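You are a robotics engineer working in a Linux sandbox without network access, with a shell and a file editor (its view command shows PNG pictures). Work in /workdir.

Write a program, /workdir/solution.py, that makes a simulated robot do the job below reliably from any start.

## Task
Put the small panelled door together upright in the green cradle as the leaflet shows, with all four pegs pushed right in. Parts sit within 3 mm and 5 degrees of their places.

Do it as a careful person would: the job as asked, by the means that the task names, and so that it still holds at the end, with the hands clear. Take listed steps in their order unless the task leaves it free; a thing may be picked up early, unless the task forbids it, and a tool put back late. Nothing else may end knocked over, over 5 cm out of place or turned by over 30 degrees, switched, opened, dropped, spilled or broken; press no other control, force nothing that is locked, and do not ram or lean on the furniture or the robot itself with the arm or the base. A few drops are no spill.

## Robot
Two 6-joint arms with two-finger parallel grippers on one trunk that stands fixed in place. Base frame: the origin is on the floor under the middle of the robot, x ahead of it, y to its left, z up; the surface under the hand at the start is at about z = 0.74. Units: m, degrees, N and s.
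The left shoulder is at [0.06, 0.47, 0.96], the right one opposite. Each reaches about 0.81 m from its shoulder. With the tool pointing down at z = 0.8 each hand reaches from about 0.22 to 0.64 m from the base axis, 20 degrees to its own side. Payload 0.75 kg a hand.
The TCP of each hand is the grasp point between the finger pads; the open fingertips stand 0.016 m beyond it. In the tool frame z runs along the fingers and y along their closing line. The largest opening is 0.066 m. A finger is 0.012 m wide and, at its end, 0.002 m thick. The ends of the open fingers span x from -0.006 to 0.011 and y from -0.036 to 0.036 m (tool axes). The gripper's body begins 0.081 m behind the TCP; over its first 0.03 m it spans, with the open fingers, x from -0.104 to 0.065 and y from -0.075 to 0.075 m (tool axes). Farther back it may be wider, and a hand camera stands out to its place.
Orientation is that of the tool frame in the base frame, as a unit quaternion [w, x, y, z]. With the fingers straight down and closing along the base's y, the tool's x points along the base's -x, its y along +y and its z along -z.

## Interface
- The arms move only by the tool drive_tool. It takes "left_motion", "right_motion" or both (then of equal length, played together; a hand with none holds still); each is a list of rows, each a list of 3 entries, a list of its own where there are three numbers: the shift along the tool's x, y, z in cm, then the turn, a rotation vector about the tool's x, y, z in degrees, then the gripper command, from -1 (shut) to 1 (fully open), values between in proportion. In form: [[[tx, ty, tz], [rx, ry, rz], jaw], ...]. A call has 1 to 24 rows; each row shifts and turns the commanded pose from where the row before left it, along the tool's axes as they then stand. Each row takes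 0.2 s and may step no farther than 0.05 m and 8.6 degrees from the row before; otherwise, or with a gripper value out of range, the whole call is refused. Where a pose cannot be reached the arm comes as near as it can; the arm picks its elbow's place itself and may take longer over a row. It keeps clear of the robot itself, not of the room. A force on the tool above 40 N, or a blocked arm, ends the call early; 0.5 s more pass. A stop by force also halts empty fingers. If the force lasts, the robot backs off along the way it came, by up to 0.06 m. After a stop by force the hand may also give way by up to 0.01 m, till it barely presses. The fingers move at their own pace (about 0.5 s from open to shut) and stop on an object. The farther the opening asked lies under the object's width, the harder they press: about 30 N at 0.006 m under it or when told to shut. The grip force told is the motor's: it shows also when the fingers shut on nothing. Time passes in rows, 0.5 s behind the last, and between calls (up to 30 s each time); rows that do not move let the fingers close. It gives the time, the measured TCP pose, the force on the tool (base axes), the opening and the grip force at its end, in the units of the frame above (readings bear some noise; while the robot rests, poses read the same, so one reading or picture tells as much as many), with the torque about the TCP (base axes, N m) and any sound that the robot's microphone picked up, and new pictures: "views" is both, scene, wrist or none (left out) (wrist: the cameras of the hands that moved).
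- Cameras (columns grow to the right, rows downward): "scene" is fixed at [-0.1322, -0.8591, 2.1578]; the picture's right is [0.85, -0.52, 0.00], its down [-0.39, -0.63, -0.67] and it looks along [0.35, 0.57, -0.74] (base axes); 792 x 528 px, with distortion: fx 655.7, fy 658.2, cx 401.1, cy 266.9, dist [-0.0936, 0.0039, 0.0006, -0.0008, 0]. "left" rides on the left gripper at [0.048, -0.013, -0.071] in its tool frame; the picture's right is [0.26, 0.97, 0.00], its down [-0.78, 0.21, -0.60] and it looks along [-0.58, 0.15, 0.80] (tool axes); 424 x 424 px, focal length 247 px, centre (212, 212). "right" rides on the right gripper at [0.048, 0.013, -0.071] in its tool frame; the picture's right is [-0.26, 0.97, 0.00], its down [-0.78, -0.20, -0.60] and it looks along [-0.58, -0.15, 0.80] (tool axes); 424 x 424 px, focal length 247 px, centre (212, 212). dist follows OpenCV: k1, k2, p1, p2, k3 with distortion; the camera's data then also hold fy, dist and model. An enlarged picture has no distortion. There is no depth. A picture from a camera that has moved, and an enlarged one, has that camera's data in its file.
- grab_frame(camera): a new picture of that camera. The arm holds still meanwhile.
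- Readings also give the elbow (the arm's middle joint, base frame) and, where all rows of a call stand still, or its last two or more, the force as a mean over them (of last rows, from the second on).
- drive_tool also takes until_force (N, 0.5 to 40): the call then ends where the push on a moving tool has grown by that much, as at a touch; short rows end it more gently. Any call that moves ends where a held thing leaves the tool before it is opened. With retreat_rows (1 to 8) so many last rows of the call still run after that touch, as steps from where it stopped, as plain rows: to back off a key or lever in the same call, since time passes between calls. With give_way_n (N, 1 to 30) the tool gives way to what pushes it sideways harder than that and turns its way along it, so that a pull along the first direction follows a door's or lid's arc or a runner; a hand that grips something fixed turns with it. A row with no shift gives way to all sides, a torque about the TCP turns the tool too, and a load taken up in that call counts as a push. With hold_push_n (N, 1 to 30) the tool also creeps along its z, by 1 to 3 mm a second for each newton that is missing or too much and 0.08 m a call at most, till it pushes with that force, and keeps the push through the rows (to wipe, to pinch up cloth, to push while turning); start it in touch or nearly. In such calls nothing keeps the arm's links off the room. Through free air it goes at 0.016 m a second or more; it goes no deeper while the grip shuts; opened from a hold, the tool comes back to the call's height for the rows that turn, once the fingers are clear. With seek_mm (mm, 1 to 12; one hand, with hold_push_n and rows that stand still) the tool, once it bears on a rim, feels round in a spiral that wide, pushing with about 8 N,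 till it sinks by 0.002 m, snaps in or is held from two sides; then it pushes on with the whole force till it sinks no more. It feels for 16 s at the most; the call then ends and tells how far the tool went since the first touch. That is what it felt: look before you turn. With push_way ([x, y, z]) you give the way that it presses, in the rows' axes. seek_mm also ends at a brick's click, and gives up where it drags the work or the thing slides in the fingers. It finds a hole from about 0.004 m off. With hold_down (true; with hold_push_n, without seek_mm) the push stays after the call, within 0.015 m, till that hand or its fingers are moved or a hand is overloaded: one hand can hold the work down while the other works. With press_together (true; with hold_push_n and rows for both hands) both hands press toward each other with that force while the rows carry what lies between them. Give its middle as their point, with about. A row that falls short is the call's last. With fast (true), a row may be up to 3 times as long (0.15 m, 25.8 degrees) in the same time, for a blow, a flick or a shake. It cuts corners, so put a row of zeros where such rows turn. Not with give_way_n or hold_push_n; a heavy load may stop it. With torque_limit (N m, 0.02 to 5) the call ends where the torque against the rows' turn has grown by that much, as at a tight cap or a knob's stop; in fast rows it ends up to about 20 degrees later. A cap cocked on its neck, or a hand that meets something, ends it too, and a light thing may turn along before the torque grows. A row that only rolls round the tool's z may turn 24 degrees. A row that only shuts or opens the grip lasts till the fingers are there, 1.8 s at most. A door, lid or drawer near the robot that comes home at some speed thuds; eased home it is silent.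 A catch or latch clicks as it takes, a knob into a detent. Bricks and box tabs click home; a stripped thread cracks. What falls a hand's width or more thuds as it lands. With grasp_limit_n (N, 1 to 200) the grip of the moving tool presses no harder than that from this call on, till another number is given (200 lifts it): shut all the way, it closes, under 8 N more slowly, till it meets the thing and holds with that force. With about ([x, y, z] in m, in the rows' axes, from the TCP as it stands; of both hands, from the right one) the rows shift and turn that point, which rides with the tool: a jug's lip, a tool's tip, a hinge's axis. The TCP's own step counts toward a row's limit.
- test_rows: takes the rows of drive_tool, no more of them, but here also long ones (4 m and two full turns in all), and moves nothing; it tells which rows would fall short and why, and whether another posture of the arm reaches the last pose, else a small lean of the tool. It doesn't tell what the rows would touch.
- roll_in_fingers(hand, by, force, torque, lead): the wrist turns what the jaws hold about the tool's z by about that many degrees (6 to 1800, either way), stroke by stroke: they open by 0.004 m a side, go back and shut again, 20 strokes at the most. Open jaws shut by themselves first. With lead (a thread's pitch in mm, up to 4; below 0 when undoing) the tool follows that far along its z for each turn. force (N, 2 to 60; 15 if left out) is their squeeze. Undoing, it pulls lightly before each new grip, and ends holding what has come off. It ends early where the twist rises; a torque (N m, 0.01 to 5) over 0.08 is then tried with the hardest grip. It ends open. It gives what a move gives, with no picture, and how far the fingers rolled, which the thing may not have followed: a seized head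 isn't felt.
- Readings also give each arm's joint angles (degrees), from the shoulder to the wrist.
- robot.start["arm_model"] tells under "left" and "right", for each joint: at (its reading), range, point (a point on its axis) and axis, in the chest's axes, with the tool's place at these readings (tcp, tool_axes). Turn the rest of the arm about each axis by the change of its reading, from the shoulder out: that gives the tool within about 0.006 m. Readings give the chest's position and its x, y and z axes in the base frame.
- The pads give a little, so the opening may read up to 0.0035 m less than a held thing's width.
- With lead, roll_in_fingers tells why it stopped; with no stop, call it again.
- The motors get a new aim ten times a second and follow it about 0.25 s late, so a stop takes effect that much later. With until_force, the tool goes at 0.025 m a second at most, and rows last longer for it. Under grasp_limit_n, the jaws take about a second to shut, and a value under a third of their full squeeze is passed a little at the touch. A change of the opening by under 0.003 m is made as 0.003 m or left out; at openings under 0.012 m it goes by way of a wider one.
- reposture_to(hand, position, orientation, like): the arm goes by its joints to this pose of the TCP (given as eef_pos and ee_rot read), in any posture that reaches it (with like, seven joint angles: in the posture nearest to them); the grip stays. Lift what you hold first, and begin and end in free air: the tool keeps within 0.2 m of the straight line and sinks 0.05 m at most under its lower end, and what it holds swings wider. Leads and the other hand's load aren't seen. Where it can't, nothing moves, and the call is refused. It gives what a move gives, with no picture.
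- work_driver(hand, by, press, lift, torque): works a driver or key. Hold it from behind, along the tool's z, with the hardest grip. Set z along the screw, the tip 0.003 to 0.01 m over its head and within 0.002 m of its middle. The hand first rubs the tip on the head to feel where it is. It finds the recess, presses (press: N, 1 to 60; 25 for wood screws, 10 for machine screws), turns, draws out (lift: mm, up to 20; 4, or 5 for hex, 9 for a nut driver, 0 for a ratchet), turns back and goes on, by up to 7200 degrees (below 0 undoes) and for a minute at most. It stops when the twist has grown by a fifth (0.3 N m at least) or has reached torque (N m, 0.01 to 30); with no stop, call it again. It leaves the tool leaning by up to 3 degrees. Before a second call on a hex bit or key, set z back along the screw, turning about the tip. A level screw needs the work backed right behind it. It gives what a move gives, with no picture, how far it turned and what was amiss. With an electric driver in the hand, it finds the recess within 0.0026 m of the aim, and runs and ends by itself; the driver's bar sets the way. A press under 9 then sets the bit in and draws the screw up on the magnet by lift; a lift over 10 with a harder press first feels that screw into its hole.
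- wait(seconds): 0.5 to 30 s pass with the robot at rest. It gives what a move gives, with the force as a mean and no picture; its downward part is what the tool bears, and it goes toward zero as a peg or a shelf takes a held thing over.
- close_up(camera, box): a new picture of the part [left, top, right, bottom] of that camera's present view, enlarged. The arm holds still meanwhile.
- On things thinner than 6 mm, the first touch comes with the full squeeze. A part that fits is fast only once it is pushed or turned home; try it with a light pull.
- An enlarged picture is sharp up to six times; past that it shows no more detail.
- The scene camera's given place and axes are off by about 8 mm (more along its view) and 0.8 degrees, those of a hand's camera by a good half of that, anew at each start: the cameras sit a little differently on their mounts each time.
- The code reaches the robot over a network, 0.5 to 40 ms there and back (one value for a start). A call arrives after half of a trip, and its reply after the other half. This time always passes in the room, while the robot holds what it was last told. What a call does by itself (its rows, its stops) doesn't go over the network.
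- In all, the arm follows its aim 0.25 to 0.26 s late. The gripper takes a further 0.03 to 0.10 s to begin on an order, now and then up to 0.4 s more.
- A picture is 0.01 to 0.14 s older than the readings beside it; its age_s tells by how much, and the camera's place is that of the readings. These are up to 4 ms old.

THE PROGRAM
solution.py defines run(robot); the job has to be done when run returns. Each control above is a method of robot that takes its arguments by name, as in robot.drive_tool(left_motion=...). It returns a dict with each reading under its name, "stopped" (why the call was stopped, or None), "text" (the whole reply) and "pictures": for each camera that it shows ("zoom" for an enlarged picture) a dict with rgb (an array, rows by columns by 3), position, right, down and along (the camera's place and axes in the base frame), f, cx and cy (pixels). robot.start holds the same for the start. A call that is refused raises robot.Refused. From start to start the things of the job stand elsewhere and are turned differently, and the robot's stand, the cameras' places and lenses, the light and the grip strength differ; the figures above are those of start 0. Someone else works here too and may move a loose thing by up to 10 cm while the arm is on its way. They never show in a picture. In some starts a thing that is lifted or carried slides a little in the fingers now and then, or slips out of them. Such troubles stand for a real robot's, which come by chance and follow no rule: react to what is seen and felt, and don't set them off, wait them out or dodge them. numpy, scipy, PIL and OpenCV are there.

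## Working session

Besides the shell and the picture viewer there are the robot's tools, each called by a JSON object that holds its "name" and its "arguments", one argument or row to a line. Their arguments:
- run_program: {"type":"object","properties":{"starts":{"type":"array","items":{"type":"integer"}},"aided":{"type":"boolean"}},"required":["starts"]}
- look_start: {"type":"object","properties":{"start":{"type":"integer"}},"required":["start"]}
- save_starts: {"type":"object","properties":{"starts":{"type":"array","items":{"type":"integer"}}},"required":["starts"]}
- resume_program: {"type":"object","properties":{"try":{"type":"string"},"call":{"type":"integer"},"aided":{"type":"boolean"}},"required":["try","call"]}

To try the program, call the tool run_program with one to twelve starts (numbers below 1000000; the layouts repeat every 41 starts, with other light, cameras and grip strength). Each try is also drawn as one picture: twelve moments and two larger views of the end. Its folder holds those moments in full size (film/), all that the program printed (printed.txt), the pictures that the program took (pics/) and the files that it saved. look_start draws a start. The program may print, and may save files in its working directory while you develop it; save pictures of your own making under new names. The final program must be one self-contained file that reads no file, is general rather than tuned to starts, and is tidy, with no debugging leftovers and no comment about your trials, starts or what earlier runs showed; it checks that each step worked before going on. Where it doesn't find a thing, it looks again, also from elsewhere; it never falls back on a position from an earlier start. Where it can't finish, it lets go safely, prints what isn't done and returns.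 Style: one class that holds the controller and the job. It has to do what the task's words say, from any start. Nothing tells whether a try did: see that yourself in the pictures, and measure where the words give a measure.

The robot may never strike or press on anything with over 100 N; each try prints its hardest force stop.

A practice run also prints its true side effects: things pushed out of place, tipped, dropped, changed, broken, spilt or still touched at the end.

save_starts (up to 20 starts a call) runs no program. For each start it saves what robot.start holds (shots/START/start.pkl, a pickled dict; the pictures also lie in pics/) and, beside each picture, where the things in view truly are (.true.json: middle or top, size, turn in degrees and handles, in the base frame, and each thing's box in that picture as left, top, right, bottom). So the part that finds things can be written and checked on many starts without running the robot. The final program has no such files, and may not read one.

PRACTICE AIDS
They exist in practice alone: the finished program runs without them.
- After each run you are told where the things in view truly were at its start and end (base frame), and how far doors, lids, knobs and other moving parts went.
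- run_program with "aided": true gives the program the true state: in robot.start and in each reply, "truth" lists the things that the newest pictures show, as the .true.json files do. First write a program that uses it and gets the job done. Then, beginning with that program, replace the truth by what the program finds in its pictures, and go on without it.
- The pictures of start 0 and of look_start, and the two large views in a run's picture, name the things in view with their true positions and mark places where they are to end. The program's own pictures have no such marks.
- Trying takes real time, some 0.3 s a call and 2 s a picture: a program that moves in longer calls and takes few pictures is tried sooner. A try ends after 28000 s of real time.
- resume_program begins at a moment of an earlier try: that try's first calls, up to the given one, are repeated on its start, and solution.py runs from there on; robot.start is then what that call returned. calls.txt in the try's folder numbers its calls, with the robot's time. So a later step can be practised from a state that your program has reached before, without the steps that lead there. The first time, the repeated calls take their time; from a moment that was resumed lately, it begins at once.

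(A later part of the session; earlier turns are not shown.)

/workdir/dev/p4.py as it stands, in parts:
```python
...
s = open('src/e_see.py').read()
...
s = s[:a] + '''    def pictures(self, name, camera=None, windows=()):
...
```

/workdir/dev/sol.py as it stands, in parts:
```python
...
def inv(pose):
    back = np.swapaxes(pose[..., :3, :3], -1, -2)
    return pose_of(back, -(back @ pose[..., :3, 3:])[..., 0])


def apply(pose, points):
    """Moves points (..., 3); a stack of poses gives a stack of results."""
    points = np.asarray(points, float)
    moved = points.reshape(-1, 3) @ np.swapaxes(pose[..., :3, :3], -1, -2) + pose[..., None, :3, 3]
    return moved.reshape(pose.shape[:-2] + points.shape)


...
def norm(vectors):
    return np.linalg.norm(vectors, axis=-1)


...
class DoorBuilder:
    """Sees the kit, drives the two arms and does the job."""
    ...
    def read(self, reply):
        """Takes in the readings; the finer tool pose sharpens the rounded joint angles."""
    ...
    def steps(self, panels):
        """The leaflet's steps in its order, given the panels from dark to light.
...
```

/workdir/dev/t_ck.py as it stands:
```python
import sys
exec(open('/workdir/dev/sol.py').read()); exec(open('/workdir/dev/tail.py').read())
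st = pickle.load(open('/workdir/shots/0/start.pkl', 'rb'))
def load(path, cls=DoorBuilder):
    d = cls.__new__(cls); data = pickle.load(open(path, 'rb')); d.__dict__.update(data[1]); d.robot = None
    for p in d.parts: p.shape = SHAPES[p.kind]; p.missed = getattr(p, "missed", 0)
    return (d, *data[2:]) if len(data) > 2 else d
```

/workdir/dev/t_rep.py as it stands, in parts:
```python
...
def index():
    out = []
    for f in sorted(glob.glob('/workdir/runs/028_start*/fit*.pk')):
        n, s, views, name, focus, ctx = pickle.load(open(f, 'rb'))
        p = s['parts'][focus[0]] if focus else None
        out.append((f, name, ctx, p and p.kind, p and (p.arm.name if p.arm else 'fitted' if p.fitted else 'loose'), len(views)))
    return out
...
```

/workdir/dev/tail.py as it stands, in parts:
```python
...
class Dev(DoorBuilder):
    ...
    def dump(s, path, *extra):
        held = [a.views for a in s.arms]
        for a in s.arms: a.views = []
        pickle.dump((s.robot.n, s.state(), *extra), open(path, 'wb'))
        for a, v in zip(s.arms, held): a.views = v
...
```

View /workdir/m.png

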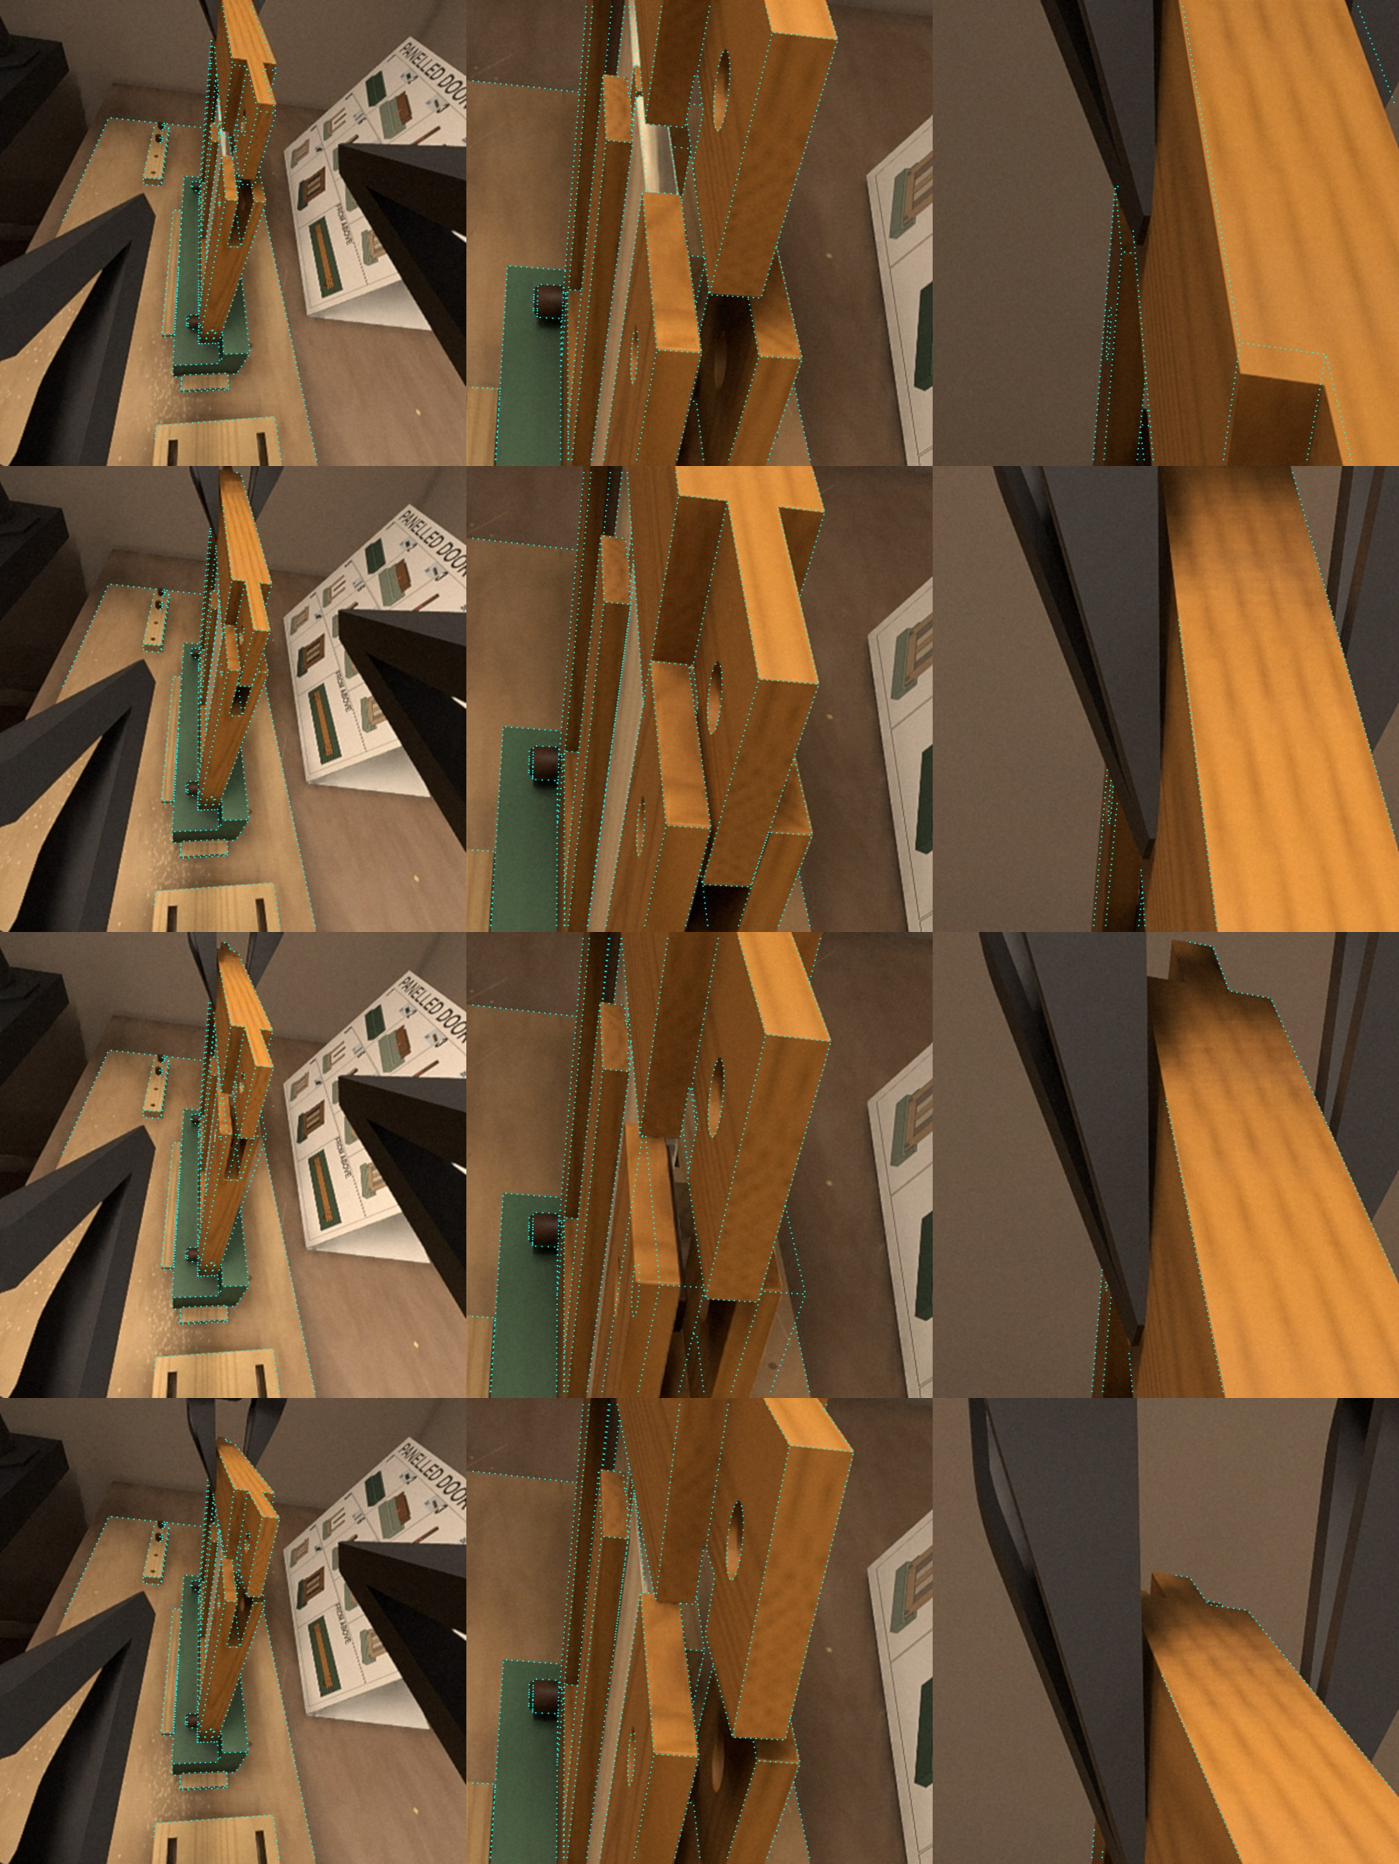

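```bash
cd /workdir/dev; awk '/STEP 10 True/{f=1} f{print} /SETBACK right upper peg 2/{exit}' ../runs/033_start60/log.txt | cut -c1-190 | head -50;  awk '/STEP 10 True/{f=1} f{print} /SETBACK right upper peg 0/{exit}' ../runs/033_start59/log.txt | cut -c1-190; python3 -c "
from PIL import Image
import glob
fs=[f for f in sorted(glob.glob('../runs/033_start60/L*.jpg')) if 676<=int(f[-8:-4])<=722]; print([f[-8:-4] for f in fs])
ims=[Image.open(f) for f in fs]
ims=[im.resize((im.width*45//100,im.height*45//100)) for im in ims]
w,h=max(i.width for i in ims),ims[0].height; o=Image.new('RGB',(2*w,h*((len(ims)+1)//2)))
for k,i in enumerate(ims): o.paste(i,(w*(k%2),h*(k//2)))
o.save('/workdir/m.png'); print(o.size)"
```

```text
[660 t=1397 r=1151] STEP 10 True MB 477 offset [ 0.38  0.67 -0.25  0.07  0.25 -0.27] top rail true [  1.   0. 228.] yaw -90.0 tilt 90 est-true [-0.36  0.24 -0.25] rot [ 0.07  0.25 -0.18]
[661 t=1400 r=1152] CHECKPOINT 10
[661 t=1400 r=1155] plan right upper peg  cost 9.0 lift 0 dt=1.3 [('left', 14.0, array([ 2., -1., 22.]), array([ 0.24, -0.1 , -0.97]))] None
[667 t=1413 r=1162] look left True q=0.88 n=1 dt=0.2 cam [-0.25  0.23  0.    0.01  0.03 -0.03] weak {} 
        focus 0.77 [ 0.03  0.01 -0.03 -0.09 -0.19  0.  ] sd [0.12 0.12 0.06 0.23 0.26 0.48]
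[673 t=1427 r=1169] take left peg support 0.771395076192598 opening 12.4 [-0.11 -0.   -0.19 -0.   -0.07 -0.  ]
[680 t=1445 r=1181] look right True q=0.87 n=1 dt=0.8 cam [-0.05 -0.2  -0.1   0.    0.01 -0.03] weak {'stile5': 0.47} 
        focus 0.76 [-0.84 -4.1   2.21  0.14 -2.23 -4.18] sd [0.3  0.45 0.3  0.44 0.38 1.62]
[683 t=1450 r=1186] look right True q=0.91 n=1 dt=0.3 cam [-0.06 -0.14 -0.24 -0.    0.02 -0.02] weak {} 
        focus 0.85 [-0.62  0.6  -0.06 -0.17 -0.05 -0.17] sd [0.25 0.39 0.25 0.33 0.27 1.6 ]
[685 t=1454 r=1189]     hover [-2.6  -0.44  0.01 -0.03 -0.06 -0.13] F [-2.7  5.4 -0.3] w 12.4
[686 t=1456 r=1191]     press [ 1.52 -1.09  0.33 -0.09  0.1  -0.41] F [-4.2  8.9  0.3] w 12.4
[687 t=1459 r=1193]     press [-1.38 -3.85  2.12 -0.29  0.1  -0.72] F [-4.7  9.4  2.7] w 12.4
[688 t=1463 r=1198]     sweep [ 2.76 -2.44  2.34 -0.15 -0.18 -0.31] F [ 0.3 -2.8  1.1] w 12.4
[691 t=1470 r=1206]     lowered [ 0.02 -1.34  2.35 -0.07 -0.22 -0.15] F [-2.1  5.3  1. ] w 12.4
[693 t=1470 r=1209] look right True q=0.86 n=3 dt=1.6 cam [-1.7  -0.25 -0.12  0.1   0.3  -0.06] weak {'bottom rail2': 0.48} 
        focus 0.64 [-0.15 -0.35 -0.19  0.3  -0.01  0.13] sd [0.27 0.41 0.3  0.31 0.26 1.55]
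[697 t=1483 r=1224]     lowered [-2.71 -2.51  2.39 -0.22 -0.26 -0.36] F [-1.  -0.4  0.3] w 12.4
[699 t=1483 r=1225] look right True q=0.88 n=1 dt=0.3 cam [ 0.13 -0.01  0.44  0.06  0.   -0.01] weak {} 
        focus 0.8 [-0.18  0.11 -0.24  0.04 -0.01  0.01] sd [0.25 0.38 0.26 0.3  0.24 1.51]
[703 t=1496 r=1239]     lowered [-3.52 -4.18  2.37 -0.2  -0.56 -0.36] F [ 0.5 -1.4  2. ] w 12.4
[705 t=1496 r=1241] look right True q=0.87 n=1 dt=0.3 cam [ 0.02  0.07  0.15  0.05 -0.01  0.02] weak {} 
        focus 0.79 [-0.02  0.17 -0.14  0.15 -0.03 -0.1 ] sd [0.24 0.36 0.24 0.29 0.23 1.49]
[707 t=1502 r=1246] SETBACK right upper peg 0 the peg sticks in its joint | offset [ 1.93 -3.98  3.64 -0.47 -0.56  0.03]
[710 t=1505 r=1251] look right True q=0.74 n=4 dt=2.8 cam [ 5.25 -0.19  2.3  -0.03 -1.12  0.05] weak {'cradle1': 0.47, 'panel7': 0.4, 'panel8': 0.39} 
        focus 0.73 [-0.91  2.87 -1.8  14.61 -5.66  1.66] sd [0.37 0.36 0.24 0.34 0.34 3.45]
[710 t=1505 r=1252] plan right upper peg engaged cost 7.8 lift 0 dt=1.0 [('right', 14.0, array([ 0.,  0., 22.]), array([-0.,  0., -1.]))] None
[716 t=1528 r=1265] look right False q=0.55 n=3 dt=1.4 cam [-1.95  0.84  0.65  0.01  0.23 -0.13] weak {'cradle1': 0.47, 'panel7': 0.4, 'panel8': 0.39} 
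        focus 0.73 [0. 0. 0. 0. 0. 0.] sd [0.25 0.45 0.24 0.36 0.31 3.45]
[716 t=1528 r=1265] SETBACK right upper peg 1 the peg is not in its place | offset [ 0.14 -1.04  4.52  0.15 -6.31  7.97]
[719 t=1532 r=1271] look right True q=0.83 n=3 dt=2.5 cam [-5.16 -2.75  2.11 -0.23  0.85  0.6 ] weak {'bottom rail2': 0.5} 
        focus 0.71 [ 0.73 -0.16 -0.78  0.15 -4.95  0.38] sd [0.21 0.29 0.22 0.36 0.32 0.12]
[719 t=1532 r=1272] plan right upper peg engaged cost 8.0 lift 0 dt=1.0 [('right', 14.0, array([ 2., -2., 22.]), array([-0.,  0., -1.]))] None
[722 t=1539 r=1277] look right False q=0.53 n=3 dt=1.3 cam [-1.49  0.81  1.1   0.03  0.25 -0.06] weak {'bottom rail2': 0.5} 
        focus 0.71 [0. 0. 0. 0. 0. 0.] sd [0.21 0.29 0.22 0.36 0.32 0.12]
[722 t=1539 r=1277] SETBACK right upper peg 2 the peg is not in its place | offset [-0.78  0.01  3.78  0.26 -4.87  0.  ]
[709 t=1519 r=1267] STEP 10 True MB 537 offset [-0.46 -0.06  0.2  -0.02  0.37 -0.15] top rail true [  1.  -1. 229.] yaw -90.0 tilt 90 est-true [-0.48 -0.35 -0.8 ] rot [-0.02  0.37  0.16]
[710 t=1523 r=1268] CHECKPOINT 10
[710 t=1523 r=1269] plan right upper peg  cost 9.0 lift 0 dt=1.2 [('left', 14.0, array([ 2., -1., 22.]), array([ 0.24, -0.1 , -0.97]))] None
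[716 t=1536 r=1276] look left True q=0.88 n=1 dt=0.2 cam [ 0.09  0.15  0.22  0.01 -0.   -0.04] weak {} 
        focus 0.8 [ 0.01 -0.02 -0.01 -0.05 -0.1  -0.01] sd [0.12 0.11 0.06 0.22 0.24 0.48]
  !! 720 drive_tool stopped in row 1 (left hand): the force on the tool passed its limit at 40 N (the readings are from after the stop); the commanded pose is now the measured one ["left joi
[722 t=1550 r=1283] SETBACK right upper peg 0 the fingers missed the peg | offset [-216.09  392.     84.29    0.02   89.5     0.07]
['0680', '0683', '0693', '0699', '0705', '0710', '0716', '0719', '0722']
(1526, 1905)
```

View /workdir/m.png

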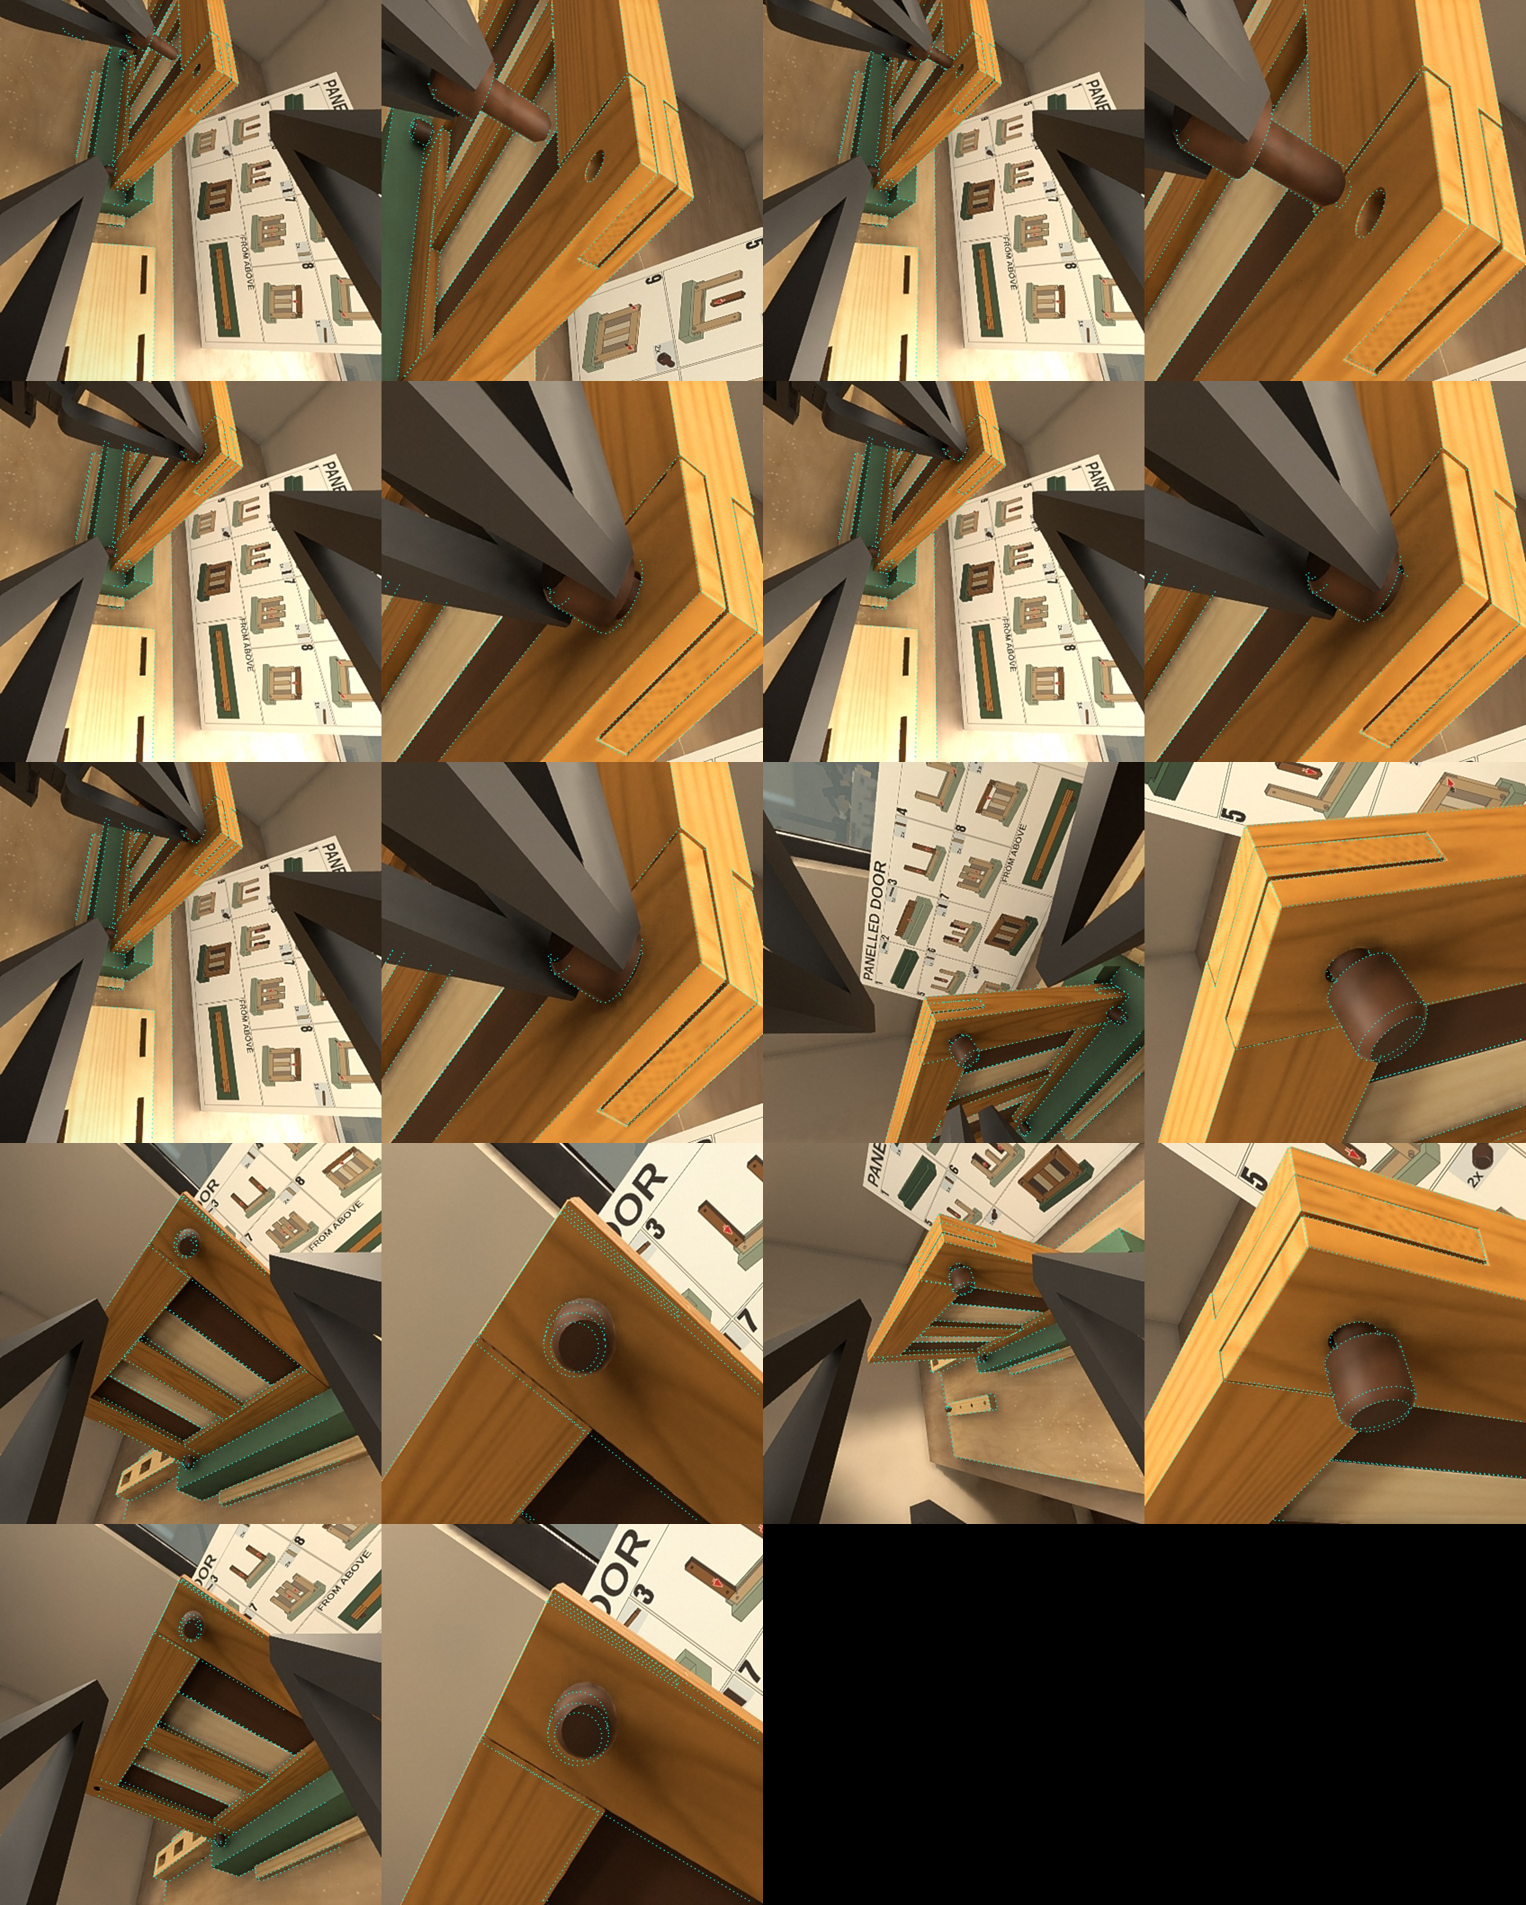

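```bash
cd /workdir/dev; sed -n 1,30p t_rep.py; cat > t_guard.py <<'E'
import sys, glob, pickle, collections, numpy as np, re
exec(open('sol.py').read())
import __main__
rows = []
for run in sorted(glob.glob('../runs/029_start*') + glob.glob('../runs/033_start*')):
    fs = sorted(glob.glob(run + '/fit*.pk'))
    if '58' in run: fs = [f for f in fs if int(f[-7:-3]) < 690]
    D = []
    for f in fs:
        n, st, views, name, focus, ctx = pickle.load(open(f, 'rb'))
        D.append((n, st, name, focus, ctx))
    ref = None
    for (n, st, name, focus, ctx), nxt in zip(D, D[1:]):
        held = [a for a in st['arms'] if a.part]
        if 'inspect' not in ctx or not held: ref = None; continue
        if not focus: continue
        a = held[0]; k = st['arms'].index(a) if False else (0 if a.name == 'left' else 1)
        after = nxt[1]; part = after['parts'][a.part.number]; grip = after['arms'][k].grip
        if 'order' not in after: continue
        d = DoorBuilder.__new__(DoorBuilder); d.__dict__.update(after)
        step = [s for s in d.steps([d.parts[i] for i in after['order']]) if s.part is part][0]
        seat = step.seat()
        if ref is None or ref[0] != part.number: ref = (part.number, grip, seat, [m.pose for m in step.mates]); last = grip
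        hull = part.shape.hull.reshape(-1, 3)
        slide = norm(apply(grip, hull) - apply(ref[1], hull)).max(); jump = norm(apply(grip, hull) - apply(last, hull)).max(); last = grip
        ds = (inv(ref[2]) @ seat)[:3, 3]
        dm = max([norm(apply(m.pose, m.shape.hull) - apply(p, m.shape.hull)).max() for m, p in zip(step.mates, ref[3])] + [0])
        sup = min([m.support for m in step.mates if m.support is not None] + [1])
        rows.append((step.name.replace('left ', '').replace('right ', ''), run[8:], n, ctx.split('/')[-1], slide, jump, norm(ds), dm, sup, part.support or 0, d.parts[1].support or 1))
pickle.dump(rows, open('guard.pk', 'wb'))
for kind in dict.fromkeys(r[0] for r in rows):
    R = [r for r in rows if r[0] == kind]; print('==', kind, len(R))
    for col, nm, sg in ((4, 'slide', -1), (5, 'jump', -1), (6, 'seat', -1), (7, 'mates', -1), (8, 'msup', 1), (10, 'crsup', 1)):
        best = {}
        for r in sorted(R, key=lambda r: sg * r[col]): best.setdefault(r[1], r)
        print('  ', nm, ' '.join(f'{r[col]:.{1 if sg < 0 else 2}f}({r[1][-2:]}:{r[2]})' for r in list(best.values())[:8]))
E
cat src/*.py > sol.py; time python3 t_guard.py
```

```text
import sys, glob, copy
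exec(open('/workdir/dev/t_ck.py').read())
def dump_of(path, cls=DoorBuilder):
    d, views, name, focus, ctx = load(path, cls)
    for v in views:
        v.rgb = cv2.imdecode(v.rgb, 1); v.image = cv2.GaussianBlur(np.log(v.rgb.astype(np.float32) + 20), (0, 0), 0.7)
    arm = [a for a in d.arms if a.name == name][0]
    d.place_views(views, d.tool(arm) @ d.lens(arm))
    if int(path.split('runs/')[1][:3]) <= 29:
        for v in views: v.screens = apply(inv(v.camera) @ d.base, v.screens)
    return d, arm, views, [d.parts[k] for k in focus], ctx
def show(d, views, path='/workdir/m.png', scale=2):
    Image.fromarray(np.hstack([overlay(d, v, scale) for v in views])).save(path)
def index():
    out = []
    for f in sorted(glob.glob('/workdir/runs/028_start*/fit*.pk')):
        n, s, views, name, focus, ctx = pickle.load(open(f, 'rb'))
        p = s['parts'][focus[0]] if focus else None
        out.append((f, name, ctx, p and p.kind, p and (p.arm.name if p.arm else 'fitted' if p.fitted else 'loose'), len(views)))
    return out
if __name__ == '__main__':
    ix = index(); pickle.dump(ix, open('/workdir/dev/ix.pk', 'wb'))
    import collections
    for k, c in sorted(collections.Counter((i[2], str(i[3]), 'held' if i[4] in ('left', 'right') else str(i[4])) for i in ix).items()): print(c, k)
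== bottom rail 68
   slide 16.9(42:108) 1.0(83:101) 0.8(41:80) 0.8(59:106) 0.8(92:78) 0.7(82:77) 0.7(49:66) 0.7(58:96)
   jump 6.7(42:100) 0.7(49:77) 0.7(92:78) 0.6(59:85) 0.6(82:69) 0.6(58:69) 0.6(41:70) 0.5(83:80)
   seat 1.5(42:108) 0.6(83:94) 0.6(41:80) 0.4(56:91) 0.4(48:99) 0.3(59:92) 0.3(43:95) 0.3(49:84)
   mates 0.0(41:66) 0.0(42:66) 0.0(43:63) 0.0(44:69) 0.0(48:64) 0.0(49:61) 0.0(50:62) 0.0(56:62)
   msup 1.00(41:66) 1.00(42:66) 1.00(43:63) 1.00(44:69) 1.00(48:64) 1.00(49:61) 1.00(50:62) 1.00(56:62)
   crsup 0.86(57:66) 0.87(42:155) 0.88(92:68) 0.92(41:70) 0.93(82:69) 0.93(44:73) 0.94(59:67) 0.95(43:69)
== stile 94
   slide 7.2(50:160) 6.6(56:194) 2.1(41:176) 1.6(42:254) 1.5(57:125) 1.2(60:167) 1.2(59:159) 1.1(92:153)
   jump 7.2(50:160) 5.7(56:187) 1.5(57:125) 1.4(42:245) 1.2(59:159) 1.1(41:176) 0.8(92:146) 0.8(60:158)
   seat 1.2(92:153) 1.2(56:187) 0.9(57:136) 0.8(48:157) 0.8(42:254) 0.7(59:172) 0.7(58:154) 0.7(44:152)
   mates 0.0(41:128) 0.0(42:203) 0.0(43:147) 0.0(44:139) 0.0(48:144) 0.0(49:126) 0.0(50:117) 0.0(56:136)
   msup 1.00(41:128) 1.00(42:203) 1.00(43:147) 1.00(44:139) 1.00(48:144) 1.00(49:126) 1.00(50:117) 1.00(56:136)
   crsup 0.52(56:187) 0.74(83:194) 0.76(48:194) 0.81(92:132) 0.91(59:163) 0.91(50:120) 0.93(58:188) 0.93(43:147)
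== lower peg 97
   slide 2.1(42:317) 0.9(48:272) 0.9(57:222) 0.9(60:245) 0.8(56:263) 0.7(50:237) 0.7(82:247) 0.7(41:260)
   jump 2.1(42:317) 0.9(48:263) 0.8(60:235) 0.8(41:252) 0.8(56:257) 0.8(57:249) 0.8(58:267) 0.7(50:237)
   seat 1.8(83:274) 1.5(82:208) 1.1(60:253) 1.0(57:259) 1.0(92:264) 1.0(48:272) 0.8(50:210) 0.7(58:267)
   mates 4.3(82:208) 2.9(50:210) 2.5(83:274) 2.2(41:216) 2.0(60:253) 1.8(44:236) 1.5(57:259) 1.5(92:264)
   msup 0.60(60:245) 0.66(92:264) 0.73(42:280) 0.73(58:213) 0.73(44:265) 0.74(83:222) 0.74(82:235) 0.75(50:197)
   crsup 0.79(83:262) 0.84(56:232) 0.89(48:233) 0.90(42:293) 0.92(41:241) 0.93(57:222) 0.93(92:229) 0.94(58:226)
== muntin 62
   slide 2.2(56:300) 1.2(49:292) 1.1(60:293) 1.0(42:362) 0.9(48:316) 0.9(43:338) 0.8(57:301) 0.8(50:276)
   jump 1.3(56:293) 1.0(42:362) 0.9(48:304) 0.8(60:284) 0.8(43:320) 0.8(50:276) 0.8(49:278) 0.6(57:292)
   seat 0.5(82:291) 0.5(42:369) 0.4(43:338) 0.4(41:301) 0.3(56:300) 0.2(50:294) 0.2(60:291) 0.2(92:296)
   mates 0.0(41:288) 0.0(42:359) 0.0(43:317) 0.0(44:300) 0.0(48:300) 0.0(49:275) 0.0(50:273) 0.0(56:290)
   msup 1.00(41:288) 1.00(42:359) 1.00(43:317) 1.00(44:300) 1.00(48:300) 1.00(49:275) 1.00(50:273) 1.00(56:290)
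   crsup 0.81(83:300) 0.84(59:376) 0.89(57:299) 0.90(44:300) 0.93(56:300) 0.95(92:296) 0.96(48:312) 0.97(58:300)
== dark panel 91
   slide 4.4(60:398) 1.9(58:424) 1.8(92:341) 1.8(41:406) 1.5(44:421) 1.4(43:445) 1.4(50:324) 1.4(48:414)
   jump 4.3(60:398) 1.8(58:415) 1.8(41:406) 1.6(92:331) 1.5(44:421) 1.4(50:324) 1.4(43:435) 1.4(48:414)
   seat 0.5(50:333) 0.4(60:405) 0.4(44:432) 0.4(49:329) 0.4(57:405) 0.4(48:425) 0.3(58:424) 0.3(92:402)
   mates 1.0(60:405) 0.9(43:435) 0.8(48:414) 0.8(42:481) 0.7(59:414) 0.6(83:409) 0.6(41:418) 0.6(50:399)
   msup 0.73(43:365) 0.73(48:343) 0.77(56:333) 0.80(42:481) 0.81(59:406) 0.82(41:399) 0.83(49:383) 0.83(60:335)
   crsup 0.65(44:421) 0.72(56:396) 0.72(49:383) 0.75(42:466) 0.83(82:394) 0.85(59:493) 0.87(92:402) 0.88(43:371)
== light panel 158
   slide 3.6(59:626) 3.6(42:614) 2.3(48:561) 2.3(41:528) 2.3(60:443) 2.3(92:476) 2.3(57:531) 2.0(50:452)
   jump 3.3(42:577) 3.1(59:605) 2.3(60:443) 2.1(92:453) 2.0(41:509) 2.0(48:466) 1.8(50:439) 1.8(57:504)
   seat 0.9(43:562) 0.9(57:551) 0.8(59:626) 0.8(48:492) 0.8(44:490) 0.7(49:462) 0.7(41:528) 0.6(56:459)
   mates 1.8(59:626) 1.7(57:551) 1.6(44:512) 1.6(43:562) 1.5(60:566) 1.4(50:545) 1.4(58:507) 1.4(48:561)
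   msup 0.55(58:593) 0.56(42:637) 0.58(49:534) 0.62(82:505) 0.64(83:551) 0.68(92:540) 0.70(56:536) 0.73(60:566)
   crsup 0.60(56:500) 0.70(57:510) 0.72(41:509) 0.83(82:446) 0.83(83:454) 0.85(58:469) 0.85(59:531) 0.86(50:527)
== top rail 86
   slide 36.1(57:649) 10.3(58:633) 3.6(41:566) 2.8(82:547) 1.4(50:613) 1.1(44:640) 1.1(83:631) 1.1(92:617)
   jump 20.7(57:625) 10.3(58:633) 3.6(41:566) 2.8(82:547) 1.0(60:608) 1.0(43:597) 0.8(42:679) 0.6(44:615)
   seat 24.2(58:667) 1.8(60:653) 1.8(41:591) 1.8(49:600) 1.8(44:628) 1.7(82:581) 1.5(48:629) 1.4(59:702)
   mates 26.7(58:667) 4.3(41:591) 3.4(82:581) 3.1(48:609) 2.7(44:628) 2.7(59:702) 2.6(60:653) 2.4(50:603)
   msup 0.31(57:616) 0.43(82:561) 0.45(42:694) 0.49(59:671) 0.51(41:566) 0.51(83:631) 0.51(48:620) 0.55(58:633)
   crsup 0.18(58:659) 0.65(60:596) 0.67(42:679) 0.69(41:556) 0.74(57:583) 0.78(59:657) 0.80(56:565) 0.85(83:624)
== upper peg 96
   slide 4.0(83:668) 1.3(60:705) 1.0(57:750) 0.8(59:785) 0.8(41:632) 0.7(43:669) 0.7(48:709) 0.7(42:792)
   jump 4.0(83:668) 1.0(57:750) 0.9(60:683) 0.8(59:785) 0.8(41:632) 0.6(56:629) 0.6(42:784) 0.6(50:641)
   seat 6.7(60:705) 3.3(42:766) 3.1(57:796) 2.0(59:753) 1.9(50:652) 1.9(56:672) 1.8(92:688) 1.8(48:709)
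   mates 7.2(60:705) 3.6(42:766) 3.6(57:796) 2.2(56:672) 2.2(59:753) 2.2(50:652) 2.0(92:688) 1.9(48:709)
   msup 0.68(44:678) 0.77(42:779) 0.79(92:646) 0.80(56:626) 0.81(83:657) 0.81(59:741) 0.81(48:665) 0.82(82:606)
   crsup 0.60(59:753) 0.76(41:629) 0.79(56:626) 0.89(50:638) 0.91(49:637) 0.92(60:699) 0.92(83:668) 0.92(82:606)
real	0m16.618s
user	0m6.935s
sys	0m5.408s
```

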